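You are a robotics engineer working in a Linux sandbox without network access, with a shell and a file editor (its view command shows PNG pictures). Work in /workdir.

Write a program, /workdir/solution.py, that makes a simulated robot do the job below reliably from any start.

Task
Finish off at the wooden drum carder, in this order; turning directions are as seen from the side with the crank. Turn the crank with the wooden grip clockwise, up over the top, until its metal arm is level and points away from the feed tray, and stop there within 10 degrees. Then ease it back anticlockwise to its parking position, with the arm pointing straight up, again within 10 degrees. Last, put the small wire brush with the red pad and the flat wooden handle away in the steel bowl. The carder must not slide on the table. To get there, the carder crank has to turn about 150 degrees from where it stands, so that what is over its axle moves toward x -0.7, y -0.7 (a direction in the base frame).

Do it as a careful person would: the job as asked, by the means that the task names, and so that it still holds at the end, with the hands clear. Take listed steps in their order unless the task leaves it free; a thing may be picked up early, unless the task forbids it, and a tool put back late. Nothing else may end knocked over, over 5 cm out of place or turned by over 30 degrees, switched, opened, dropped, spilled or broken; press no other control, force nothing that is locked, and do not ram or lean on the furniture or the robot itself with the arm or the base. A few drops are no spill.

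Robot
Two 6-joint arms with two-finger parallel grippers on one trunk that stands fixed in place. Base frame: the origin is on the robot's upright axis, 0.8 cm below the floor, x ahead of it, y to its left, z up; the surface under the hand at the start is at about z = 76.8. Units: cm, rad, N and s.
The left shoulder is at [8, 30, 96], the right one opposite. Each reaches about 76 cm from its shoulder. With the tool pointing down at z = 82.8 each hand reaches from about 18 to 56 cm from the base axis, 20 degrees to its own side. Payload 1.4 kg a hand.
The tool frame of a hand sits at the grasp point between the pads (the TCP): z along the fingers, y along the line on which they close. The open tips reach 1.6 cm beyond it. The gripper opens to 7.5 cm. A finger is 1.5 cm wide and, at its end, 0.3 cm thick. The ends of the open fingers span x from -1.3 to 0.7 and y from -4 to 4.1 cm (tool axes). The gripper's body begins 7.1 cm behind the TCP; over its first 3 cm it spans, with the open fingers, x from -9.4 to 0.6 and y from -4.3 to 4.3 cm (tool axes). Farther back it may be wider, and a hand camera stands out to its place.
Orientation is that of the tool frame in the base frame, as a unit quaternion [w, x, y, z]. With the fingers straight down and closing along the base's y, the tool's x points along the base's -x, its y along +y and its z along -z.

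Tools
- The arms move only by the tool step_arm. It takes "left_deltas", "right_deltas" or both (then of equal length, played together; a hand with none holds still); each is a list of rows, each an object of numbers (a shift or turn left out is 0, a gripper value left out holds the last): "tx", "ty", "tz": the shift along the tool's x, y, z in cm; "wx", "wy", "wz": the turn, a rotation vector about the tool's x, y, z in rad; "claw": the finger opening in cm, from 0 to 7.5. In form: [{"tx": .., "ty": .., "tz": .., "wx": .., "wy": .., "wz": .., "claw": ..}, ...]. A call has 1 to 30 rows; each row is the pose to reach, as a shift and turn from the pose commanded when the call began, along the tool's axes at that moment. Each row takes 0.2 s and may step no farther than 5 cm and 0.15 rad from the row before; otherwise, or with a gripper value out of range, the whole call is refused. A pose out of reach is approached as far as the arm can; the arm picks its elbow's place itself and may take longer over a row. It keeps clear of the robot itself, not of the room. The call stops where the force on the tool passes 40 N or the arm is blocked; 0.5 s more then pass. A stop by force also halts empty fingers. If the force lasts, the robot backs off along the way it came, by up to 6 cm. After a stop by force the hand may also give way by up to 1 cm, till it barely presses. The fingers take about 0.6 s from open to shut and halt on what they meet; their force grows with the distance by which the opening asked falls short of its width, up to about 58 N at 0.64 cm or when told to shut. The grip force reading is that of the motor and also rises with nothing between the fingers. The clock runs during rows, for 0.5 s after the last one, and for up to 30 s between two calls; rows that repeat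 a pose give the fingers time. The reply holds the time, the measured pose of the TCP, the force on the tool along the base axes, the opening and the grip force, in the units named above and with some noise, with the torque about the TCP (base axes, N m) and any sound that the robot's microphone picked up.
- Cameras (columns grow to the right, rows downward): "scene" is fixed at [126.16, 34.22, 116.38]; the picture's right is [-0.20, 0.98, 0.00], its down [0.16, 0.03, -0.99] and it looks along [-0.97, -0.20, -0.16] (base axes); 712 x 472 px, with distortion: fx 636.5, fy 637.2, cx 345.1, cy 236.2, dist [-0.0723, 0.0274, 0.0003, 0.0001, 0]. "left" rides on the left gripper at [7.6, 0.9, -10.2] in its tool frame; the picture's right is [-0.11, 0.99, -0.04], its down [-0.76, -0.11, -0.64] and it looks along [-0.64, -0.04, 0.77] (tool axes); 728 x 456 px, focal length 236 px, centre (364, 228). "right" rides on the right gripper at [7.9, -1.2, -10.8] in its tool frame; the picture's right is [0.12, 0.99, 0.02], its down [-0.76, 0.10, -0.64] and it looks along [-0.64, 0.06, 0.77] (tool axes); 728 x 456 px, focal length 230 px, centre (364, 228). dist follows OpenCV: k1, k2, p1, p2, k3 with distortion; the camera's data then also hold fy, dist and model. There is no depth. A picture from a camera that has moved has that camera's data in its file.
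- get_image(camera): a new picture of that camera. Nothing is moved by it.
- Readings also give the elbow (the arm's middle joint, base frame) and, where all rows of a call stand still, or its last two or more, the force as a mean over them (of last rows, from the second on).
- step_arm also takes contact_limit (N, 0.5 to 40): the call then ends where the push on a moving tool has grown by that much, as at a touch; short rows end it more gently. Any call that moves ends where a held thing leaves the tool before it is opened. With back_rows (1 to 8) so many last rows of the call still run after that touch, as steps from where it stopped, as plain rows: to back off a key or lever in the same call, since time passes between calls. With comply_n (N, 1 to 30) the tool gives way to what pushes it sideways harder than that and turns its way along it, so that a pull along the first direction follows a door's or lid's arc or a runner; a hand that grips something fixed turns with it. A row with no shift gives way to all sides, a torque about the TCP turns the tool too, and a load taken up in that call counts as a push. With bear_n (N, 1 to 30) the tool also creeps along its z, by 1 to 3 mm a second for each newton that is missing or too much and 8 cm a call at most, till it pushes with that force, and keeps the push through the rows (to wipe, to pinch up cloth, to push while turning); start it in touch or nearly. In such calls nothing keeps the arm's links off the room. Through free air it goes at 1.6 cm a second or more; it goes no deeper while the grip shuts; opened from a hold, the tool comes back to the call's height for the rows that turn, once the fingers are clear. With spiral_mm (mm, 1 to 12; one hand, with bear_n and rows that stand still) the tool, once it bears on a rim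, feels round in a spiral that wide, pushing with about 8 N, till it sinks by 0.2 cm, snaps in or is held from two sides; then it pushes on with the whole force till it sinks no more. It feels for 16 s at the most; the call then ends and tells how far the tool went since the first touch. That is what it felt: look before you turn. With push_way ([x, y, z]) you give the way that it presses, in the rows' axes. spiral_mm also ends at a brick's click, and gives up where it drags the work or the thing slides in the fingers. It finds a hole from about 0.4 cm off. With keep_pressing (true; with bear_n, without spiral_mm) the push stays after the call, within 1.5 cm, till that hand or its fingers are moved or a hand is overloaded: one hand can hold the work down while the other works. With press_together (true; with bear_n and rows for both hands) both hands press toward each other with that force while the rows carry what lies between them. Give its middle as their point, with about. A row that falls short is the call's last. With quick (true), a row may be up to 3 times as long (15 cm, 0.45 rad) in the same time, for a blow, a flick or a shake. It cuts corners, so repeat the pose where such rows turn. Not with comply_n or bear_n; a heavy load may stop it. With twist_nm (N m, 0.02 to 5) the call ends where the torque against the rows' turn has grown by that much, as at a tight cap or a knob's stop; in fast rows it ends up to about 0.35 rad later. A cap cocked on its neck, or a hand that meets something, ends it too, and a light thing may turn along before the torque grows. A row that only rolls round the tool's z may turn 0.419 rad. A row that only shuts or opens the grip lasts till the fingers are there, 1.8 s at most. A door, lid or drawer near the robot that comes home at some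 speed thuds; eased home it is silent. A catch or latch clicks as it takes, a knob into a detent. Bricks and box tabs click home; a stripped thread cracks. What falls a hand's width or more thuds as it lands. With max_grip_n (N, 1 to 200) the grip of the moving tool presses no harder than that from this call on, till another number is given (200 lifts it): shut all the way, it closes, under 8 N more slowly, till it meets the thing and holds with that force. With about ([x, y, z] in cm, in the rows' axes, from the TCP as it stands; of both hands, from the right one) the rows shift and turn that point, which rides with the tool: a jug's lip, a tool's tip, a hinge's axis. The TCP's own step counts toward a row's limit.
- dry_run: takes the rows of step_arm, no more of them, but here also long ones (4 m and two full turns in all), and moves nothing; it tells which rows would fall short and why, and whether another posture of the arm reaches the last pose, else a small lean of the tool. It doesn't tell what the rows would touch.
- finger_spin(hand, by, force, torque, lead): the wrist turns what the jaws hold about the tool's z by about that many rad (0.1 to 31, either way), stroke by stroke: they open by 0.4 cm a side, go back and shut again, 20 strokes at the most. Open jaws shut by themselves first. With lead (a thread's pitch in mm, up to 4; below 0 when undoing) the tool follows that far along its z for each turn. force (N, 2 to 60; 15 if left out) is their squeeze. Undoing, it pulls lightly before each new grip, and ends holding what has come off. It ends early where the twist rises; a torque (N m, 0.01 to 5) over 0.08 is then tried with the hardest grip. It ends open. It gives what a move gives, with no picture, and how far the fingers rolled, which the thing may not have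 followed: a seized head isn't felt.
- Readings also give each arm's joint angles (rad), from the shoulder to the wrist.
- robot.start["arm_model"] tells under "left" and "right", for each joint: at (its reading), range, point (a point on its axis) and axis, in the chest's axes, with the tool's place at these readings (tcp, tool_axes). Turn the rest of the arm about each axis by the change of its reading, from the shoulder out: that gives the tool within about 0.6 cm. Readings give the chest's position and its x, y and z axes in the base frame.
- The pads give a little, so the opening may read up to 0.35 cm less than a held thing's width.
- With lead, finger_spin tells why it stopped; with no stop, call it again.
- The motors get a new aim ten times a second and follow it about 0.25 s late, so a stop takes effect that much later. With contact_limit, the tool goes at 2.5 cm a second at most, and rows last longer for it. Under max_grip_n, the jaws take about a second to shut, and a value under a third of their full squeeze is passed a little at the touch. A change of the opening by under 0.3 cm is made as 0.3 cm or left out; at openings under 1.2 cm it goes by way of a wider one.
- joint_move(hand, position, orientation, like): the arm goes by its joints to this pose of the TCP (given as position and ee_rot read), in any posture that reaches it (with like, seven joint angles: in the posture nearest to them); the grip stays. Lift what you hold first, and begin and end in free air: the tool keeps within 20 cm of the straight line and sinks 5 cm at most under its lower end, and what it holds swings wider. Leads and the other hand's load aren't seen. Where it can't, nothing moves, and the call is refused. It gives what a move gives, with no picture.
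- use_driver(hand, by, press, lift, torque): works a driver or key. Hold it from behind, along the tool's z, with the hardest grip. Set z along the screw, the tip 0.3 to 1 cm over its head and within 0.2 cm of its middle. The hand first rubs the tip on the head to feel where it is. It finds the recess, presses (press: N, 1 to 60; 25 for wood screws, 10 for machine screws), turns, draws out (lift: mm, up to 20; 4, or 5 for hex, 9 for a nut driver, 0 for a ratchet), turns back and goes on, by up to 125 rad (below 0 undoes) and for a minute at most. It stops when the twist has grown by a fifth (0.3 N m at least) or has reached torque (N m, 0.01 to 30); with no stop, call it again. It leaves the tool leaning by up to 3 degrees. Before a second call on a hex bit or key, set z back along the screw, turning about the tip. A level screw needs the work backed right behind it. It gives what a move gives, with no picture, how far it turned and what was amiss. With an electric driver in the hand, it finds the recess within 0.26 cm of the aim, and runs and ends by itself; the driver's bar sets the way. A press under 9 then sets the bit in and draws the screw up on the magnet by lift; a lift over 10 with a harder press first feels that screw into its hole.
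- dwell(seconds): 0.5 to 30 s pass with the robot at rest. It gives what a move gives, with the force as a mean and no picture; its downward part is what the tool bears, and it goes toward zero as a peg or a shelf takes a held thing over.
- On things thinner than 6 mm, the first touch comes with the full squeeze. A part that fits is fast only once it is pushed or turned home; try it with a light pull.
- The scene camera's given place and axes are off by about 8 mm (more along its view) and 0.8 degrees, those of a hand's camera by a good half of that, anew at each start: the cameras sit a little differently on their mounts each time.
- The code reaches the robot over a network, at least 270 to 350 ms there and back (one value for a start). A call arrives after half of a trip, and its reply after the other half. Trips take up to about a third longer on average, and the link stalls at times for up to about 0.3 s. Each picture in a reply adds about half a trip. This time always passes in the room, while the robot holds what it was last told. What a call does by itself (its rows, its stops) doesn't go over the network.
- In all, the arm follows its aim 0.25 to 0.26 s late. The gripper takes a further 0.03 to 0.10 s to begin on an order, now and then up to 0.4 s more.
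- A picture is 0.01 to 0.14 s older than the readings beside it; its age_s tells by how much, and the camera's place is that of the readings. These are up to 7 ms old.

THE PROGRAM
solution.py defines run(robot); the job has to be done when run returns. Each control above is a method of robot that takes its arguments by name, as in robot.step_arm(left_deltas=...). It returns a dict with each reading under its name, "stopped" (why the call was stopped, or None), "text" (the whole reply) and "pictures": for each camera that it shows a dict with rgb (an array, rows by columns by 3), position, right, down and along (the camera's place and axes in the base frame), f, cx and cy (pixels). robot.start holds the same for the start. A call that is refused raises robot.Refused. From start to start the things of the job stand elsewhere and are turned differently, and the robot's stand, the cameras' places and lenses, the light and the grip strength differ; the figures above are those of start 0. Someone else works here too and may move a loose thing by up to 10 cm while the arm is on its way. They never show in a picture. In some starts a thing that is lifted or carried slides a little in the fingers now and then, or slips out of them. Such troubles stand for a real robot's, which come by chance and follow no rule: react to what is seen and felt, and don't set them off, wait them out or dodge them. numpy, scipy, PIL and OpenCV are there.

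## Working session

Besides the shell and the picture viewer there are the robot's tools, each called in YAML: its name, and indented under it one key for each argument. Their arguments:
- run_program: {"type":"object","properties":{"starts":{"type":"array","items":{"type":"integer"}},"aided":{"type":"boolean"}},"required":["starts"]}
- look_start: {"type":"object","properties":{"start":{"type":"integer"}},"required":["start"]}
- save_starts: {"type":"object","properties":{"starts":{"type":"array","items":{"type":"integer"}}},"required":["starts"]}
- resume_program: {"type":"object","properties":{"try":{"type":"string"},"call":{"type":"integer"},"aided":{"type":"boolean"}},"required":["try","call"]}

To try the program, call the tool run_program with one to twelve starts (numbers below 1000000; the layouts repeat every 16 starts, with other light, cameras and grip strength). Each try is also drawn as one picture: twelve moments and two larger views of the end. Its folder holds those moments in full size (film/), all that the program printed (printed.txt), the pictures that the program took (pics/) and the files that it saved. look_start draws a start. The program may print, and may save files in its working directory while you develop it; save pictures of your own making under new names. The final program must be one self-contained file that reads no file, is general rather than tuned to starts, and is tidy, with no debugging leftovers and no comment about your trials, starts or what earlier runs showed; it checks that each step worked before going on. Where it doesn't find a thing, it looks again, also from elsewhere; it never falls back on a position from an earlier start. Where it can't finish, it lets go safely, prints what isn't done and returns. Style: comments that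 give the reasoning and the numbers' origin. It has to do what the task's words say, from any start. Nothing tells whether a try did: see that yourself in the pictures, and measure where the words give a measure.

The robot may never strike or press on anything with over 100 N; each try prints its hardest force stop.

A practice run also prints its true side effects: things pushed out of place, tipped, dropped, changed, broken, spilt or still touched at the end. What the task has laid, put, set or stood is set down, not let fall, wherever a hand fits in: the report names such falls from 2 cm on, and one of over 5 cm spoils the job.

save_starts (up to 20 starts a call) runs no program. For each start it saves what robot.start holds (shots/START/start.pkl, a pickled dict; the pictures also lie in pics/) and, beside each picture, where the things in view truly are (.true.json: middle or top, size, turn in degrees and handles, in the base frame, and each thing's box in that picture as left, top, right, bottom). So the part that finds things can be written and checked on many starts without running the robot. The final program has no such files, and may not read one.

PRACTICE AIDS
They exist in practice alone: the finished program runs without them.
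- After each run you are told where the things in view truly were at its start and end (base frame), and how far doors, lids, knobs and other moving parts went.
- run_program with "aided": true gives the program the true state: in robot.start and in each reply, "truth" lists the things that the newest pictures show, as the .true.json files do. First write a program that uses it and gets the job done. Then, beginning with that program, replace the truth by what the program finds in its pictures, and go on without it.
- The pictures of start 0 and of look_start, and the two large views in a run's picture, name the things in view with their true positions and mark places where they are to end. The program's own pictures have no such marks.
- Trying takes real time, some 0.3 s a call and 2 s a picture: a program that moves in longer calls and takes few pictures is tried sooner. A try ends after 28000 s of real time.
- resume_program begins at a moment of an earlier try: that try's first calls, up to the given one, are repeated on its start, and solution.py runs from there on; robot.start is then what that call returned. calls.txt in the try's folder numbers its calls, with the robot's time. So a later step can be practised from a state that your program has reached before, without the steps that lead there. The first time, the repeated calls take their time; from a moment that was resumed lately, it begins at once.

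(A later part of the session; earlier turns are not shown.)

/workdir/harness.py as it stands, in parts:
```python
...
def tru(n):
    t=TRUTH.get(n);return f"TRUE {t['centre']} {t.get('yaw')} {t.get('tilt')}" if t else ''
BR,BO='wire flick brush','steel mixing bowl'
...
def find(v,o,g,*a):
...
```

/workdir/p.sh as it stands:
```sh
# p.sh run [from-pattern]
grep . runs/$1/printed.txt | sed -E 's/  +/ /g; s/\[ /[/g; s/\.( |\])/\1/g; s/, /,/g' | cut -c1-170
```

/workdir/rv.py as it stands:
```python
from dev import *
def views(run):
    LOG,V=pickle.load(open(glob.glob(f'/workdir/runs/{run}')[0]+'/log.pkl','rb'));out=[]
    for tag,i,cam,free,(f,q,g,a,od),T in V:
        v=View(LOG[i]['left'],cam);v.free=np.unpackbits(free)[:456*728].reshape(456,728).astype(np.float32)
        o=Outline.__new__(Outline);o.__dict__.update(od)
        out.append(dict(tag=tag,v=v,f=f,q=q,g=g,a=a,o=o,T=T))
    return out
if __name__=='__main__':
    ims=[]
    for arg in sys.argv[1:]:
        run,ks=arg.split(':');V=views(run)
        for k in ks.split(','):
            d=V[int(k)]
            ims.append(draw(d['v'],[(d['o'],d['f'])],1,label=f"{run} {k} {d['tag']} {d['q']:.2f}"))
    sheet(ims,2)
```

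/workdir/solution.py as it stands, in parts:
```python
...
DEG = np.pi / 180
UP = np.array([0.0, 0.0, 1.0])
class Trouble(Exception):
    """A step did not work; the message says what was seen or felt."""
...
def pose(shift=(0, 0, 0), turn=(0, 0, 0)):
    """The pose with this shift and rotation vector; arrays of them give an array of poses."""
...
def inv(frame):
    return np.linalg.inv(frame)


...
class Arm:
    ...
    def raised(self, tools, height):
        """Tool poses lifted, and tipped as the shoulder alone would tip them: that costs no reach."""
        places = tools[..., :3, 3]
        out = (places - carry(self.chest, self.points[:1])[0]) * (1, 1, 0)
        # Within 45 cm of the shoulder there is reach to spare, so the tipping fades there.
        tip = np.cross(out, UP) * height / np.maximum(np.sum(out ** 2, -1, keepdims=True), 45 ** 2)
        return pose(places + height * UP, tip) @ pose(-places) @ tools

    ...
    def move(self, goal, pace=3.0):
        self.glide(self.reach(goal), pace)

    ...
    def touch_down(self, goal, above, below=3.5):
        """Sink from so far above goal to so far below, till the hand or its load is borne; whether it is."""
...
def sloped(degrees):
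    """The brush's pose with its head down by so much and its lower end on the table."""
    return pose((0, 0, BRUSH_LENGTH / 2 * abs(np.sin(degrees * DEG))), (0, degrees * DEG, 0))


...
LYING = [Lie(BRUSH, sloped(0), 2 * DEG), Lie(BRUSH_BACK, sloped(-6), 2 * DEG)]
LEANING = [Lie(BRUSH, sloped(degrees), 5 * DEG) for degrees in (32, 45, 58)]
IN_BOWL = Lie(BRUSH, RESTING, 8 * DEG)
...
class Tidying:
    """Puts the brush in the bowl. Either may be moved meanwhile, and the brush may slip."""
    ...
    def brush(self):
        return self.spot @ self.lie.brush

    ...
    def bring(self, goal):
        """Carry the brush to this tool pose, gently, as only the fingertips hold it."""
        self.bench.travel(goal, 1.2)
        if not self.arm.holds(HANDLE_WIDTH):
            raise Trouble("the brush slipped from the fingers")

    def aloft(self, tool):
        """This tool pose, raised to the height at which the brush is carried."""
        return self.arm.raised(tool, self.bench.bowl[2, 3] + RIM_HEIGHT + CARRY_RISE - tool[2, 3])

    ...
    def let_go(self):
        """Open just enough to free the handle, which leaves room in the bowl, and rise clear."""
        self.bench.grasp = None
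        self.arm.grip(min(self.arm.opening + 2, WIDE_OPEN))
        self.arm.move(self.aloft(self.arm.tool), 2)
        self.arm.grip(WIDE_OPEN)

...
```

```bash
cd /workdir && export OMP_NUM_THREADS=1 && cat > t18.py <<'E'
from rv import *
for r,k in (('011_start47',31),('010_start47',63),('013_start33',59)):
    V=views(r);d=V[k];v=d['v'];area=V[k-1]['g'];bowl=d['g']
    F=[(*IN_BOWL.find(v,bowl,3),IN_BOWL)]+[(*l.find(v,area,24),l) for l in LYING+LEANING]
    print(r,[(round(float(f[1]),2),round(float(np.linalg.norm((inv(bowl)@f[0]@f[2].brush@pose((7,0,0)))[:2,3])))) for f in F])
E
python3 t18.py
cat > lean.py <<'E'

# dev only: set the brush down leaning on the bowl's rim once, to test taking it from there
_place=Tidying.place;ONCE=[]
def place(s):
    if ONCE: return _place(s)
    ONCE.append(1);arm,b=s.arm,s.bench
    s.bring(s.aloft(arm.tool))
    rng=np.random.default_rng(int(abs(arm.offsets[3])*1e6));th=rng.uniform(30,48)
    d=s.brush[:3,3]-b.bowl[:3,3];yaw=np.arctan2(d[1],d[0])
    r=9.4/np.tan(th*DEG)-10.75*np.cos(th*DEG)
    g=b.bowl@pose(turn=yaw*UP)@pose((9.8,0,0),rng.uniform(-.4,.4)*UP)@pose((r,0,0))@sloped(th)@b.grasp
    arm.move(arm.raised(g,14),1.5);arm.move(arm.raised(g,5),1.5);arm.touch_down(g,3.4);s.let_go()
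    print('LEANED',th,tru(BR));raise Trouble('test')
Tidying.place=place
E
cat src/*.py harness.py lean.py > solution.py
```

```text
011_start47 [(0.6, 1), (0.46, 2), (0.47, 4), (0.61, 25), (0.54, 4), (0.45, 24)]
010_start47 [(0.61, 1), (0.43, 3), (0.48, 1), (0.55, 25), (0.53, 5), (0.44, 25)]
013_start33 [(0.73, 1), (0.45, 2), (0.49, 2), (0.72, 1), (0.68, 2), (0.5, 5)]
```

run_program:
  starts: [76,77,78,79]
  aided: true

```text
start 76: the program ran to its end; ended at 203 s after 116 calls; force stops 0; side effects: the hand isn't clear of flick brush; picture: runs/015_start76/film.png
truly, at the start (base frame, cm): carder crank middle [62.7, -12.8, 90.7], turned to -100.0 degrees (shut 0.0, open 360.0); wire flick brush middle [37.4, -1.8, 77.3], turned -129.0 degrees; steel mixing bowl middle [55.7, 14.3, 80.6], turned -132.0 degrees; doffer pin middle [29.0, -54.5, 76.8], turned -111.0 degrees; white packing brush middle [49.4, -41.2, 78.7], turned -63.0 degrees; carding drum middle [70.9, -24.4, 89.4], turned to -100.0 degrees (shut 0.0, open 360.0); wooden crank grip middle [62.5, -5.2, 93.7], turned to -0.0 degrees (shut 0.0, open 360.0); idler pulley middle [73.6, -41.1, 89.4], turned to 95.9 degrees (shut 0.0, open 360.0); flat screwdriver middle [13.3, -57.5, 77.5], turned -53.0 degrees; drum carder middle [81.6, -15.5, 87.7], turned -136.0 degrees
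truly, at the end (base frame, cm): carder crank middle [61.0, -14.4, 92.0], turned to -37.6 degrees (shut 0.0, open 360.0); wire flick brush middle [47.7, 3.8, 83.6], turned -124.0 degrees; steel mixing bowl middle [56.4, 15.1, 80.6], turned -131.0 degrees; wooden crank grip middle [57.0, -10.5, 97.9], turned to -65.6 degrees (shut 0.0, open 360.0); doffer pin middle [29.0, -54.5, 76.8], turned -111.0 degrees; flat screwdriver middle [13.3, -57.5, 77.5], turned -53.0 degrees; white packing brush middle [49.4, -41.2, 78.7], turned -63.0 degrees; carding drum middle [70.9, -24.5, 89.5], turned to -37.6 degrees (shut 0.0, open 360.0); drum carder middle [81.6, -15.5, 87.7], turned -136.0 degrees; small carding roller middle [84.9, -16.8, 90.5], turned to 10.1 degrees (shut 0.0, open 360.0); rust and gold wool fleece middle [91.2, -5.0, 86.2], its own corners [[94.0, 10.6, 86.1], [75.6, -7.1, 85.9], [88.4, -20.5, 86.1], [106.9, -2.8, 86.1]], 100% lying open
truly, parts that move: carder crank turns from 0 (shut) to 360 (open) degrees: -100 at the start, -100.8 to 49 on the way, -37.6 at the end; carding drum turns from 0 (shut) to 360 (open) degrees: -100 at the start, -100.8 to 49 on the way, -37.6 at the end; wooden crank grip turns from 0 (shut) to 360 (open) degrees: -0 at the start, -151 to -0 on the way, -65.6 at the end; idler pulley turns from 0 (shut) to 360 (open) degrees: 95.9 at the start, -47 to 96.7 on the way, 36.1 at the end; small carding roller turns from 0 (shut) to 360 (open) degrees: 26.8 at the start, -13.1 to 27 on the way, 10.1 at the end

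start 77: the program ran to its end; ended at 207 s after 122 calls; force stops 0; side effects: weighing bowl is still touched; picture: runs/015_start77/film.png
truly, at the start (base frame, cm): carder crank middle [61.6, -9.0, 91.7], turned to -100.0 degrees (shut 0.0, open 360.0); wire flick brush middle [36.6, -1.0, 78.2], turned -146.0 degrees; steel mixing bowl middle [52.1, 15.6, 81.6], turned -137.0 degrees; doffer pin middle [35.9, -52.5, 77.7], turned -92.0 degrees; white packing brush middle [50.8, -39.0, 79.7], turned -65.0 degrees; carding drum middle [71.3, -19.4, 90.4], turned to -100.0 degrees (shut 0.0, open 360.0); wooden crank grip middle [60.3, -1.5, 94.6], turned to -0.0 degrees (shut 0.0, open 360.0); flat screwdriver middle [23.4, -62.6, 78.4], turned -74.0 degrees; idler pulley middle [76.2, -35.6, 90.4], turned to 95.9 degrees (shut 0.0, open 360.0)
truly, at the end (base frame, cm): carder crank middle [60.1, -10.8, 93.0], turned to -38.4 degrees (shut 0.0, open 360.0); wire flick brush middle [43.9, 6.4, 83.3], turned -141.0 degrees; steel mixing bowl middle [53.7, 17.4, 82.4], turned -135.0 degrees; wooden crank grip middle [55.6, -7.4, 98.9], turned to -63.0 degrees (shut 0.0, open 360.0); doffer pin middle [35.9, -52.5, 77.7], turned -92.0 degrees; flat screwdriver middle [23.4, -62.6, 78.4], turned -74.0 degrees; white packing brush middle [50.8, -39.0, 79.7], turned -65.0 degrees; drum carder middle [80.6, -9.2, 88.7], turned -129.0 degrees; carding drum middle [71.2, -19.5, 90.5], turned to -38.4 degrees (shut 0.0, open 360.0); small carding roller middle [84.0, -9.9, 91.4], turned to 10.3 degrees (shut 0.0, open 360.0); rust and gold wool fleece middle [88.6, 2.6, 87.1], its own corners [[89.3, 18.5, 87.1], [73.5, -1.6, 86.8], [88.1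, -13.1, 87.0], [103.9, 7.0, 87.0]], 100% lying open
truly, parts that move: carder crank turns from 0 (shut) to 360 (open) degrees: -100 at the start, -100 to 49 on the way, -38.4 at the end; carding drum turns from 0 (shut) to 360 (open) degrees: -100 at the start, -100 to 49 on the way, -38.4 at the end; wooden crank grip turns from 0 (shut) to 360 (open) degrees: -0 at the start, -148.4 to -0 on the way, -63 at the end; idler pulley turns from 0 (shut) to 360 (open) degrees: 95.9 at the start, -47 to 95.9 on the way, 36.9 at the end; small carding roller turns from 0 (shut) to 360 (open) degrees: 26.8 at the start, -13.2 to 26.8 on the way, 10.3 at the end

start 78: the program ran to its end; ended at 241 s after 135 calls; force stops 0; side effects: none; picture: runs/015_start78/film.png
truly, at the start (base frame, cm): carder crank middle [62.5, -16.2, 91.7], turned to -100.0 degrees (shut 0.0, open 360.0); wire flick brush middle [38.0, -5.4, 78.3], turned -148.0 degrees; steel mixing bowl middle [55.2, 10.8, 81.6], turned -144.0 degrees; white packing brush middle [50.0, -43.9, 79.7], turned -24.0 degrees; doffer pin middle [39.3, -54.6, 77.8], turned -7.0 degrees; wooden crank grip middle [62.1, -8.6, 94.7], turned to -0.0 degrees (shut 0.0, open 360.0); carding drum middle [71.1, -27.6, 90.4], turned to -100.0 degrees (shut 0.0, open 360.0); idler pulley middle [74.4, -44.1, 90.4], turned to 95.9 degrees (shut 0.0, open 360.0); drum carder middle [81.5, -18.3, 88.7], turned -134.0 degrees
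truly, at the end (base frame, cm): carder crank middle [60.9, -17.9, 93.0], turned to -37.4 degrees (shut 0.0, open 360.0); wire flick brush middle [57.6, 14.7, 84.7], turned -120.0 degrees; steel mixing bowl middle [55.3, 10.7, 81.6], turned -143.0 degrees; doffer pin middle [39.3, -54.6, 77.8], turned -7.0 degrees; wooden crank grip middle [56.7, -14.1, 98.9], turned to -64.1 degrees (shut 0.0, open 360.0); white packing brush middle [50.0, -43.9, 79.7], turned -24.0 degrees; flat screwdriver middle [17.9, -73.6, 78.6], turned -85.0 degrees
truly, parts that move: carder crank turns from 0 (shut) to 360 (open) degrees: -100 at the start, -100.1 to 48.6 on the way, -37.4 at the end; wooden crank grip turns from 0 (shut) to 360 (open) degrees: -0 at the start, -149.4 to -0 on the way, -64.1 at the end; carding drum turns from 0 (shut) to 360 (open) degrees: -100 at the start, -100.1 to 48.6 on the way, -37.4 at the end; idler pulley turns from 0 (shut) to 360 (open) degrees: 95.9 at the start, -46.6 to 96 on the way, 35.9 at the end; small carding roller turns from 0 (shut) to 360 (open) degrees: 26.8 at the start, -13 to 26.9 on the way, 10 at the end

start 79: the program ran to its end; ended at 361 s after 167 calls; force stops 0; side effects: none; picture: runs/015_start79/film.png
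truly, at the start (base frame, cm): carder crank middle [67.5, -5.0, 90.8], turned to -100.0 degrees (shut 0.0, open 360.0); wire flick brush middle [42.3, 3.6, 77.4], turned -122.0 degrees; steel mixing bowl middle [58.9, 19.4, 80.7], turned -126.0 degrees; doffer pin middle [38.7, -40.0, 77.0], turned -21.0 degrees; white packing brush middle [55.0, -33.2, 78.8], turned -42.0 degrees; flat screwdriver middle [21.2, -55.0, 77.7], turned -91.0 degrees; wooden crank grip middle [66.7, 2.6, 93.8], turned to -0.0 degrees (shut 0.0, open 360.0); carding drum middle [76.6, -15.9, 89.5], turned to -100.0 degrees (shut 0.0, open 360.0)
truly, at the end (base frame, cm): carder crank middle [66.0, -6.7, 92.1], turned to -37.5 degrees (shut 0.0, open 360.0); wire flick brush middle [51.0, 10.0, 84.3], turned -129.0 degrees; steel mixing bowl middle [59.1, 20.0, 80.7], turned -119.0 degrees; flat screwdriver middle [21.2, -55.0, 77.7], turned -91.0 degrees; doffer pin middle [38.7, -40.0, 77.0], turned -21.0 degrees; wooden crank grip middle [61.6, -3.1, 98.1], turned to -65.4 degrees (shut 0.0, open 360.0); sponge middle [7.1, -81.4, 91.5]; white packing brush middle [55.0, -33.2, 78.8], turned -42.0 degrees
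truly, parts that move: carder crank turns from 0 (shut) to 360 (open) degrees: -100 at the start, -100.8 to 49.5 on the way, -37.5 at the end; wooden crank grip turns from 0 (shut) to 360 (open) degrees: -0 at the start, -150.8 to -0 on the way, -65.4 at the end; carding drum turns from 0 (shut) to 360 (open) degrees: -100 at the start, -100.8 to 49.5 on the way, -37.5 at the end; small carding roller turns from 0 (shut) to 360 (open) degrees: 26.8 at the start, -13.3 to 27 on the way, 10.1 at the end
```

```bash
cd /workdir && for s in 76 77 78 79; do sh p.sh 015_start$s | sed -n '/LEANED/,$p' | grep -vE "bowl see|see_bowl|bowl search|bring|aim|grip [2-7]|s12.5" | cut -c1-125 | head -24; done
```

```text
LEANED 38.09631918660771 TRUE [47.7,3.8,83.6] -124.0 37
Backing off: test.
c99 #23 brush search s3 q=0.22 vis=1.00 [52.9 14 82.7][-33 41 -7] TRUE [47.7,3.8,83.6] -124.0 37
c99 #24 brush search s24 q=0.41 vis=1.00 [56.9 0.3 77.1][14 0 1] TRUE [47.7,3.8,83.6] -124.0 37
c99 #25 back search s24 q=0.45 vis=1.00 [53.9 0.9 78.6][-171 -5 -0] TRUE [47.7,3.8,83.6] -124.0 37
c99 #26 brush search s24 q=0.77 vis=1.00 [49 3.3 82.6][-126 37 4] TRUE [47.7,3.8,83.6] -124.0 37
c100 plan_picking [-2.8 -0.2 1.7][180 0 174]
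c102 #27 brush see_brush s2 q=0.84 vis=0.62 [48.4 3.8 82.2][-124 36 -0] TRUE [47.7,3.8,83.6] -124.0 37
c104 #29 brush see_brush s2 q=0.80 vis=1.00 [48.3 4.1 82 ][-124 35 0] TRUE [47.7,3.8,83.6] -124.0 37
Traceback (most recent call last):
 File "solution.py",line 1187,in run
 try: _run(rec)
 ~~~~^^^^^
 File "solution.py",line 1113,in run
 persist(robot,tidying.put_away,tidying.back_off,12)
 ~~~~~~~^^^^^^^^^^^^^^^^^^^^^^^^^^^^^^^^^^^^^^^^^^^^^^^
 File "solution.py",line 1090,in persist
 return step()
 File "solution.py",line 1075,in put_away
 self.pick()
 ~~~~~~~~~^^
 File "solution.py",line 957,in pick
 arm.touch_down(self.brush @ grasp,2.8,1.5)
 ~~~~~~~~~~~~~~^^^^^^^^^^^^^^^^^^^^^^^^^^^^^^
LEANED 42.55361430059767 TRUE [43.9,6.6,84.9] -141.0 41
Backing off: test.
c102 #23 brush search s3 q=0.14 vis=1.00 [56 13.1 84.1][-180 32 -1] TRUE [43.9,6.6,84.9] -141.0 41
c102 #24 brush search s24 q=0.44 vis=0.86 [58.8 3.9 78.2][5 1 1] TRUE [43.9,6.6,84.9] -141.0 41
c102 #25 back search s24 q=0.48 vis=0.93 [54.6 3.8 79.6][5 -6 -0] TRUE [43.9,6.6,84.9] -141.0 41
c102 #26 brush search s24 q=0.82 vis=0.96 [44.7 6.2 83.9][-145 37 3] TRUE [43.9,6.6,84.9] -141.0 41
c103 plan_picking [-0.4 -0 1.7][-0 -8 180]
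c105 #27 brush see_brush s2 q=0.65 vis=0.30 [42.8 5.8 84 ][-142 33 0] TRUE [43.9,6.6,84.9] -141.0 41
c105 plan_picking [-2.8 0 1.7][180 0 180]
c108 #29 brush see_brush s2 q=0.84 vis=0.75 [43.6 7 84.1][-140 38 1] TRUE [43.9,6.6,84.9] -141.0 41
c110 #31 brush see_brush s2 q=0.77 vis=1.00 [43.4 7.2 84.5][-139 39 -0] TRUE [43.9,6.6,84.9] -141.0 41
Traceback (most recent call last):
 File "solution.py",line 1187,in run
 try: _run(rec)
 ~~~~^^^^^
 File "solution.py",line 1113,in run
 persist(robot,tidying.put_away,tidying.back_off,12)
 ~~~~~~~^^^^^^^^^^^^^^^^^^^^^^^^^^^^^^^^^^^^^^^^^^^^^^^
 File "solution.py",line 1090,in persist
 return step()
 File "solution.py",line 1075,in put_away
 self.pick()
 ~~~~~~~~~^^
 File "solution.py",line 957,in pick
LEANED 43.941541575564216 TRUE [51.0,10.0,84.3] -129.0 43
Backing off: test.
c103 #27 brush search s3 q=0.16 vis=1.00 [59.9 18.3 82.9][-21 43 0] TRUE [51.0,10.0,84.3] -129.0 43
c103 #28 brush search s24 q=0.51 vis=1.00 [64.9 6.6 76.5][6 0 1] TRUE [51.0,10.0,84.3] -129.0 43
c103 #29 back search s24 q=0.50 vis=0.94 [64.6 7.5 77.7][11 -6 -0] TRUE [51.0,10.0,84.3] -129.0 43
c103 #30 brush search s24 q=0.67 vis=1.00 [70.2 4.3 81.9][-24 31 7] TRUE [51.0,10.0,84.3] -129.0 43
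c103 #31 brush search s24 q=0.33 vis=0.75 [77.8 16.5 83.8][-32 42 -0] TRUE [51.0,10.0,84.3] -129.0 43
c103 #32 brush search s24 q=0.63 vis=1.00 [52.1 11.5 84.8][-120 48 7] TRUE [51.0,10.0,84.3] -129.0 43
Backing off: the hand has no room to take the brush and lay it in the bowl.
c109 #35 brush search s3 q=0.15 vis=1.00 [60 23.4 82.3][-11 32 2] TRUE [51.0,10.0,84.3] -129.0 43
c109 #36 brush search s24 q=0.49 vis=0.90 [65 6.4 76.5][6 0 0] TRUE [51.0,10.0,84.3] -129.0 43
c109 #37 back search s24 q=0.54 vis=0.88 [63.9 7.3 77.7][11 -6 -0] TRUE [51.0,10.0,84.3] -129.0 43
c109 #38 brush search s24 q=0.73 vis=0.96 [70.5 5 81.9][-22 31 8] TRUE [51.0,10.0,84.3] -129.0 43
c109 #39 brush search s24 q=0.39 vis=0.79 [77.1 17.1 84 ][-24 40 -3] TRUE [51.0,10.0,84.3] -129.0 43
c109 #40 brush search s24 q=0.69 vis=1.00 [47.2 12 84.8][-80 56 3] TRUE [51.0,10.0,84.3] -129.0 43
Backing off: the hand has no room to take the brush and lay it in the bowl.
c115 #43 brush search s3 q=0.17 vis=1.00 [57.3 19.6 82.6][-24 37 -3] TRUE [51.0,10.0,84.3] -129.0 43
c115 #44 brush search s24 q=0.53 vis=0.90 [64.9 6.2 76.5][5 0 1] TRUE [51.0,10.0,84.3] -129.0 43
c115 #45 back search s24 q=0.55 vis=0.85 [64.5 7.3 77.8][11 -6 -0] TRUE [51.0,10.0,84.3] -129.0 43
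c115 #46 brush search s24 q=0.72 vis=1.00 [69.3 3.9 82 ][-27 31 6] TRUE [51.0,10.0,84.3] -129.0 43
c115 #47 brush search s24 q=0.44 vis=0.75 [79.5 16.4 83.8][-35 45 -1] TRUE [51.0,10.0,84.3] -129.0 43
c115 #48 brush search s24 q=0.50 vis=0.49 [80 2.1 85 ][-24 57 2] TRUE [51.0,10.0,84.3] -129.0 43
Backing off: the hand has no room to take the brush and lay it in the bowl.
c121 #51 brush search s3 q=0.19 vis=1.00 [57.7 19.5 82.6][-24 36 -1] TRUE [51.0,10.0,84.3] -129.0 43
```

```bash
cd /workdir && ls && wc -l src/*.py src_014/*.py && cat src/a_head.py src/b_vision.py
```

```text
ba.py
dev.py
ed.py
ex1.py
ex2.py
ex3.py
ex4.py
flip.py
harness.py
kin.py
lean.py
mk.sh
mont.py
mot.py
ortho.py
p.sh
pics
rc.py
rk.py
runs
rv.py
sheet.py
shots
solution.py
src
src_014
src_old
start0
su.py
summ.py
t1.py
t10.py
t11.py
t12.py
t13.py
t14.py
t15.py
t16.py
t17.py
t18.py
t2.py
t3.py
t4.py
t5.py
t6.py
t7.py
t8.py
t9.py
tb.py
tq.py
tr.py
v
    75 src/a_head.py
   250 src/b_vision.py
   156 src/c_arm.py
    96 src/d_room.py
   208 src/e_crank.py
   295 src/f_brush.py
    36 src/g_run.py
    75 src_014/a_head.py
   248 src_014/b_vision.py
   156 src_014/c_arm.py
    96 src_014/d_room.py
   208 src_014/e_crank.py
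   271 src_014/f_brush.py
    36 src_014/g_run.py
  2206 total
"""Finish off at the drum carder: turn the crank level, park it upright, put the brush in the bowl.

The crank faces the robot's left, so the left hand does the work. Each thing is found by fitting
its outline to a picture from that hand's camera, and is looked at again from close by just before
it is touched: there the camera shares the arm's errors, so they cancel.

Lengths are in cm and angles in rad.
"""
import itertools
from contextlib import suppress

import cv2
import numpy as np
from scipy.optimize import least_squares
from scipy.spatial.transform import Rotation

DEG = np.pi / 180
UP = np.array([0.0, 0.0, 1.0])


class Trouble(Exception):
    """A step did not work; the message says what was seen or felt."""


# ---------------------------------------------------------------- poses (4 x 4 matrices)

def pose(shift=(0, 0, 0), turn=(0, 0, 0)):
    """The pose with this shift and rotation vector; arrays of them give an array of poses."""
    shift, turn = np.broadcast_arrays(np.asarray(shift, float), np.asarray(turn, float))
    result = np.zeros(shift.shape[:-1] + (4, 4))
    result[..., :3, :3] = Rotation.from_rotvec(turn.copy()).as_matrix()
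    result[..., :3, 3] = shift
    result[..., 3, 3] = 1
    return result


def carry(frame, points):
    """Points given in a frame (or in each of several), expressed in that frame's parent."""
    return np.asarray(points, float) @ np.swapaxes(frame[..., :3, :3], -1, -2) + frame[..., None, :3, 3]


def unit(vectors):
    return vectors / (np.linalg.norm(vectors, axis=-1, keepdims=True) + 1e-9)


def inv(frame):
    return np.linalg.inv(frame)


def turn_of(frame):
    return Rotation.from_matrix(frame[..., :3, :3]).as_rotvec()


def yaw_of(frame):
    return np.arctan2(frame[1, 0], frame[0, 0])


def levelled(frame):
    return pose(frame[:3, 3], yaw_of(frame) * UP)


def apart(a, b):
    return np.linalg.norm(a[..., :3, 3] - b[..., :3, 3], axis=-1)


def pointing(place, yaw, dip):
    """A tool pose: fingers toward yaw, dipped under the level, closing sideways, camera beneath."""
    return pose(place, yaw * UP) @ pose(turn=(0, 90 * DEG + dip, 0))


def grid(*values):
    """All combinations of the values, one to a row; three pairs give the corners of a box."""
    return np.array(list(itertools.product(*values)), float)


# ---------------------------------------------------------------- outlines of the things

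# How the colour changes on stepping into an outline: weights of the change in log red, green and
# blue, and of the size of that change whichever way it goes. A difference of logs is the same
# under any brightness and colour cast.
WOOD = (1, 0, -1, 0)
NOT_WOOD = (-1, 0, 1, 0)
PALE_WOOD = (0.8, 0.7, -1.3, 0.15)
RED = (1.5, -1.5, 0, 0)
GREY = (-2, 2.05, 0, 0.3)
BRIGHT = (-0.3, 0.8, 0.3, 0.1)
DARK = (-0.3, -0.3, -0.2, 0.1)


class Outline:
    """Points on a thing's edges in its own frame, joined from parts as edges() makes them."""

    def __init__(self, *parts):
        self.points, self.along, self.inward, self.colour, self.bulge = map(np.concatenate, zip(*parts))

    def moved(self, frame):
        axes = frame[:3, :3].T
        return Outline((carry(frame, self.points), self.along @ axes, self.inward @ axes,
                        self.colour, self.bulge))


def edges(corners, colour, plane, spacing, bulge=0.0):
    """Samples of a line through corners in a plane's x and y, with the inside to its left.

    A rounded edge is given by its centre line: from any side it shows bulge farther out.
    """
    points, along = [], []
    corners = np.c_[corners, np.zeros(len(corners))]
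    for a, b in zip(corners, corners[1:]):
        length = np.linalg.norm(b - a)
        count = max(1, round(length / spacing))
        points += [a + (b - a) * (k + 0.5) / count for k in range(count)]
        along += [(b - a) / length] * count
    axes = plane[:3, :3].T
    return (carry(plane, points), along @ axes, np.cross(UP, along) @ axes,
            np.tile(colour, (len(points), 1)), np.full((len(points), 1), bulge))


def rectangle(x0, x1, y0, y1):
    return [(x0, y0), (x1, y0), (x1, y1), (x0, y1), (x0, y0)]


def arc(x, y, radius, pieces, start_deg=0, end_deg=360):
    angles = np.linspace(start_deg, end_deg, pieces + 1) * DEG
    return np.c_[x + radius * np.cos(angles), y + radius * np.sin(angles)]


def upright(y):
    return pose((0, y, 0), (90 * DEG, 0, 0))


def flat(z):
    return pose((0, 0, z))


# The figures below are the things' own dimensions, measured in pictures of them.

# The carder's origin is on the table under the axle, in the face of the side board with the crank;
# x runs toward the feed tray, y out toward the grip. Its parts: that board, the two metal straps
# and the maker's label on it, the crank's hub before it and the drum's cheek above it.
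AXLE_HEIGHT = 13.5
CARDER = Outline(
    edges([(-11.3, 15.6), (-14.9, 6.2), (-14.9, 0.6), (43.1, 0.6), (43.1, 10.8)], WOOD, upright(0), 1.2),
    edges(rectangle(7.75, 16.75, 8.9, 11.05), NOT_WOOD, upright(0.1), 0.9),
    edges(rectangle(7.75, 16.75, 2.15, 4.3), NOT_WOOD, upright(0.1), 0.9),
    edges(rectangle(21.35, 30.1, 5.85, 9.05), NOT_WOOD, upright(0), 0.9),
    edges(arc(0, AXLE_HEIGHT, 1.25, 16), NOT_WOOD, upright(2.4), 2),
    edges(arc(0, AXLE_HEIGHT, 10.25, 14, 40, 145), WOOD, upright(-2.9), 2))

# The crank in a frame with z out along the axle and x along the metal arm; AXLE is that frame in the
# carder's while the arm points up. Its parts: the hub, both edges of the arm, the cap on the grip.
AXLE = pose((0, 0, AXLE_HEIGHT), turn_of(np.column_stack([UP, (1, 0, 0), (0, 1, 0)])))
CRANK_RADIUS = 8.5
ARM_EDGES = [edges(arc(0, 0, 1.25, 10, 60, 300), NOT_WOOD, flat(2.4), 2),
             edges([(1, -0.65), (6.5, -0.65)], NOT_WOOD, flat(1.9), 0.5, bulge=0.3),
             edges([(6.5, 0.65), (1, 0.65)], NOT_WOOD, flat(1.9), 0.5, bulge=0.3)]
CRANK_ARM = Outline(*ARM_EDGES)
CRANK = Outline(*ARM_EDGES, edges(arc(CRANK_RADIUS, 0, 0.65, 10), NOT_WOOD, flat(11.75), 2))

# The bowl about the middle of its foot; BOWL_WALL is its section, as radius and height. It has two
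# looks: in the light its rolled rim is a bright ring, in the hand's shadow just greyer than the table.
BOWL_WALL = np.array([(0, 0.2), (4.4, 0.2), (6.2, 1.1), (7.7, 2.8), (8.7, 5.3), (9.2, 9.3), (9.8, 9.4)])
RIM_RADIUS, RIM_HEIGHT = BOWL_WALL[-1]
LIT_BOWL = Outline(edges(arc(0, 0, RIM_RADIUS, 60), BRIGHT, flat(RIM_HEIGHT), 2),
                   edges(arc(0, 0, 9.35, 40), DARK, flat(9.15), 2))
SHADED_BOWL = Outline(edges(arc(0, 0, RIM_RADIUS, 80), GREY, flat(RIM_HEIGHT), 2))

# The brush about the middle of its underside, head toward x: a board 21.5 long and 1.2 thick with
# rounded edges, 2.5 wide at the handle and 5.3 at the head, which carries the pad.
BRUSH_LENGTH = 21.5
HANDLE_WIDTH = 2.5
BOARD = [edges(corners, PALE_WOOD, flat(0.6), spacing, bulge=0.6) for corners, spacing in (
    ([(-10.15, -0.65), (3.3, -0.65), (3.3, -2.05), (10.15, -2.05), (10.15, 2.05), (3.3, 2.05), (3.3, 0.65),
      (-10.15, 0.65)], 0.7),
    ([(-10.15, 0.65), (-10.15, -0.65)], 0.2))]  # only the short end tells the length, so it counts more
BRUSH = Outline(*BOARD, edges(rectangle(3.2, 10.45, -2.3, 2.3), RED, flat(1.4), 0.6))
BRUSH_BACK = Outline(*BOARD)


# ---------------------------------------------------------------- finding outlines in a picture

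# A fit counts as the thing itself where over half of what is in view of its outline lies on edges.
# Right where the thing is expected a chance match is unlikely, so there less will do; with three
# quarters no other explanation need be tried.
PLAIN = 0.75
FOUND = 0.55
CONFIRMED = 0.35


def share_of(votes, seen):
    """The mean vote of the points in view. A tenth of all count as misses, so no sliver scores high."""
    return votes.mean(-1) / (seen.mean(-1) + 0.1)


def best_fit(fits):
    return max(fits, key=lambda fit: fit[1])


class View:
    """A hand camera's picture, where it was taken, and which pixels the gripper leaves free."""

    def __init__(self, picture, camera):
        self.camera = camera
        self.focal = picture["f"]
        self.centre = np.array([picture["cx"], picture["cy"]]) - 0.5
        # The added 15 of 255 keeps the grain of dark parts from passing for colour.
        self.log = np.log(np.asarray(picture["rgb"], np.float32) + 15)
        self.free = np.ones(self.log.shape[:2], np.float32)

    def project(self, points):
        local = (points - self.camera[:3, 3]) @ self.camera[:3, :3]
        return local[..., :2] / np.maximum(local[..., 2:], 0.5) * self.focal + self.centre

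    def hide(self, corners):
        """Leave out what a convex body with these corners covers."""
        hull = cv2.convexHull(self.project(corners).astype(np.int32))
        cv2.fillConvexPoly(self.free, hull, 0)
        # The camera may sit 5 mm off its given place: 12 px either way at the fingers' distance.
        cv2.polylines(self.free, [hull], True, 0, 24)

    @staticmethod
    def sample(image, pixels):
        places = pixels.reshape(-1, pixels.shape[-2], 2).astype(np.float32)
        return cv2.remap(image, places, None, cv2.INTER_LINEAR).reshape(pixels.shape[:-1] + (-1,))

    def lay(self, outline, frames):
        """The pixels of an outline's points and the unit normals toward its inside."""
        points, axes = carry(frames, outline.points), np.swapaxes(frames[..., :3, :3], -1, -2)
        along = outline.along @ axes
        across = unit(np.cross(along, points - self.camera[:3, 3]))
        across *= np.sign(np.sum(across * (outline.inward @ axes), -1, keepdims=True))
        points = points - outline.bulge * across
        pixels, ahead, within = (self.project(points + 0.1 * way) for way in (0, along, across))
        normals = unit((ahead - pixels)[..., ::-1] * (1, -1))
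        return pixels, normals * np.sign(np.sum(normals * (within - pixels), -1, keepdims=True))

    def contrast(self, image, outline, pixels, step):
        """How much the colour changes the expected way across these pixels, and which are seen."""
        change = self.sample(image, pixels + step) - self.sample(image, pixels - step)
        seen = (self.sample(self.free, pixels + step) * self.sample(self.free, pixels - step))[..., 0] > 0.99
        size = np.linalg.norm(change, axis=-1)
        return seen * (np.sum(change * outline.colour[:, :3], -1) + size * outline.colour[:, 3]), seen

    def match(self, outline, frames, slack_px):
        """A score under 1 for each pose; each point's vote saturates, so no glint can carry it."""
        image = cv2.GaussianBlur(self.log, (0, 0), slack_px / 2)
        scores = []
        for batch in np.array_split(frames, len(frames) // 2000 + 1):
            pixels, normals = self.lay(outline, batch)
            contrast, seen = self.contrast(image, outline, pixels, normals * slack_px)
            scores.append(share_of(contrast / (np.abs(contrast) + 0.25), seen))
        return np.concatenate(scores)

    def snap(self, outline, frame, guess, height_sd, tilt_sd):
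        """Pull a pose onto the nearest edges, held loosely to the height and tilt of the guess.

        Returns the pose and the share of the outline's points in view that end on an edge.
        """
        image = cv2.GaussianBlur(self.log, (0, 0), 0.8)
        nudges = 1e-3 * np.eye(6)
        for reach_px in (10, 10, 7, 7, 5, 4, 3, 3, 3):
            pixels, normals = self.lay(outline, frame)
            offsets = np.arange(-reach_px, reach_px + 0.1, 0.25)[:, None]
            contrast, seen = self.contrast(image, outline, pixels + offsets[..., None] * normals, 1.2 * normals)
            # The nearer of two like edges wins; a change of colour by a fifth is a full edge.
            gap = offsets[np.argmax(contrast * (1 - 0.3 * (offsets / reach_px) ** 2), 0), 0]
            strength = np.clip(contrast.max(0) / 0.2, 0, 1)
            nudged, _ = self.lay(outline, frame @ pose(nudges[:, :3], nudges[:, 3:]))
            slope = np.sum((nudged - pixels) * normals, -1).T / 1e-3
            *up, height = (inv(guess) @ frame)[2]
            sds = np.array([height_sd, tilt_sd, tilt_sd])
            hold = np.array([[*up, 0, 0, 0], [0, 0, 0, 0, -1, 0], [0, 0, 0, 1, 0, 0]]) / sds[:, None]
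            owed = -np.array([height, up[0], up[1]]) / sds
            step = np.zeros(6)
            for _ in range(4):
                # Neighbouring points err together, so each counts as if it were 2 px unsure.
                weight = strength / (1 + ((gap - slope @ step) / (reach_px / 4)) ** 2) / 2 ** 2
                step = np.linalg.solve(slope.T * weight @ slope + hold.T @ hold + 0.05 * np.eye(6),
                                       slope.T * weight @ gap + hold.T @ owed)
            frame = frame @ pose(step[:3], step[3:])
        return frame, share_of((strength > 0.4) & (np.abs(gap) < 1.5), seen.any(0))

    def find(self, outline, guess, spread, yaw_spread, height_sd, tilt_sd):
        """As snap, for a thing anywhere within spread and yaw_spread of the guess, in its plane."""
        random = np.random.default_rng(0)
        scale = np.array([spread, spread, 2 * height_sd, 1.5 * tilt_sd, 1.5 * tilt_sd, yaw_spread])

        def frames(tries):
            return guess @ pose(tries[:, :3], tries[:, 3:] * UP) @ pose(turn=tries[:, 3:] * (1, 1, 0))

        # Scatter ten tries to the square cm and a crowd within 2 cm of the guess, then breed from
        # the best with ever less jitter and slack.
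        tries = random.uniform(-1, 1, (3000 + int(10 * (2 * spread) ** 2), 6)) * scale
        tries[:1000] *= 2 / spread
        jitter = np.minimum(scale / 2, (1.5, 1.5, 1, 0.03, 0.03, 0.15 if yaw_spread > 1 else 0.06))
        for slack_px, shrink in ((6, 1), (5, 0.7), (4, 0.4)):
            best = tries[np.argsort(-self.match(outline, frames(tries), slack_px))[:100]]
            brood = np.repeat(best, 20, 0) + random.normal(size=(2000, 6)) * jitter * shrink
            tries = np.vstack([best, np.clip(brood, -scale, scale)])
        tries = tries[np.argsort(-self.match(outline, frames(tries), 3))]
        # Snap the six best that differ from each other by 2 cm or 0.2 rad.
        fits = []
        while len(tries) and len(fits) < 6:
            fits.append(self.snap(outline, frames(tries[:1])[0], guess, height_sd, tilt_sd))
            tries = tries[np.linalg.norm((tries - tries[0]) * (1, 1, 1, 10, 10, 10), axis=1) > 2]
        return best_fit(fits)


def camera_pose(picture):
    axes = np.column_stack([picture["right"], picture["down"], picture["along"]])
    return pose(picture["position"], turn_of(axes))


def gripper_bodies(opening):
    """Corners of the two wedge-shaped fingers and of the body behind them, in the tool's frame.

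    The spans are those of the robot's data; a finger thickens to 2.4 at its root.
    """
    half = opening / 2
    finger = np.vstack([grid((-1.3, 0.7), (half, half + 0.3), [1.6]),
                        grid((-9.4, 0.6), (half, half + 2.4), [-6.5])])
    body = np.vstack([grid((-9.4, 0.6), (-4.3, 4.3), [-6.3]), grid((-9.4, 0), (-3.5, 3.5), [-11])])
    return finger, finger * (1, -1, 1), body
```

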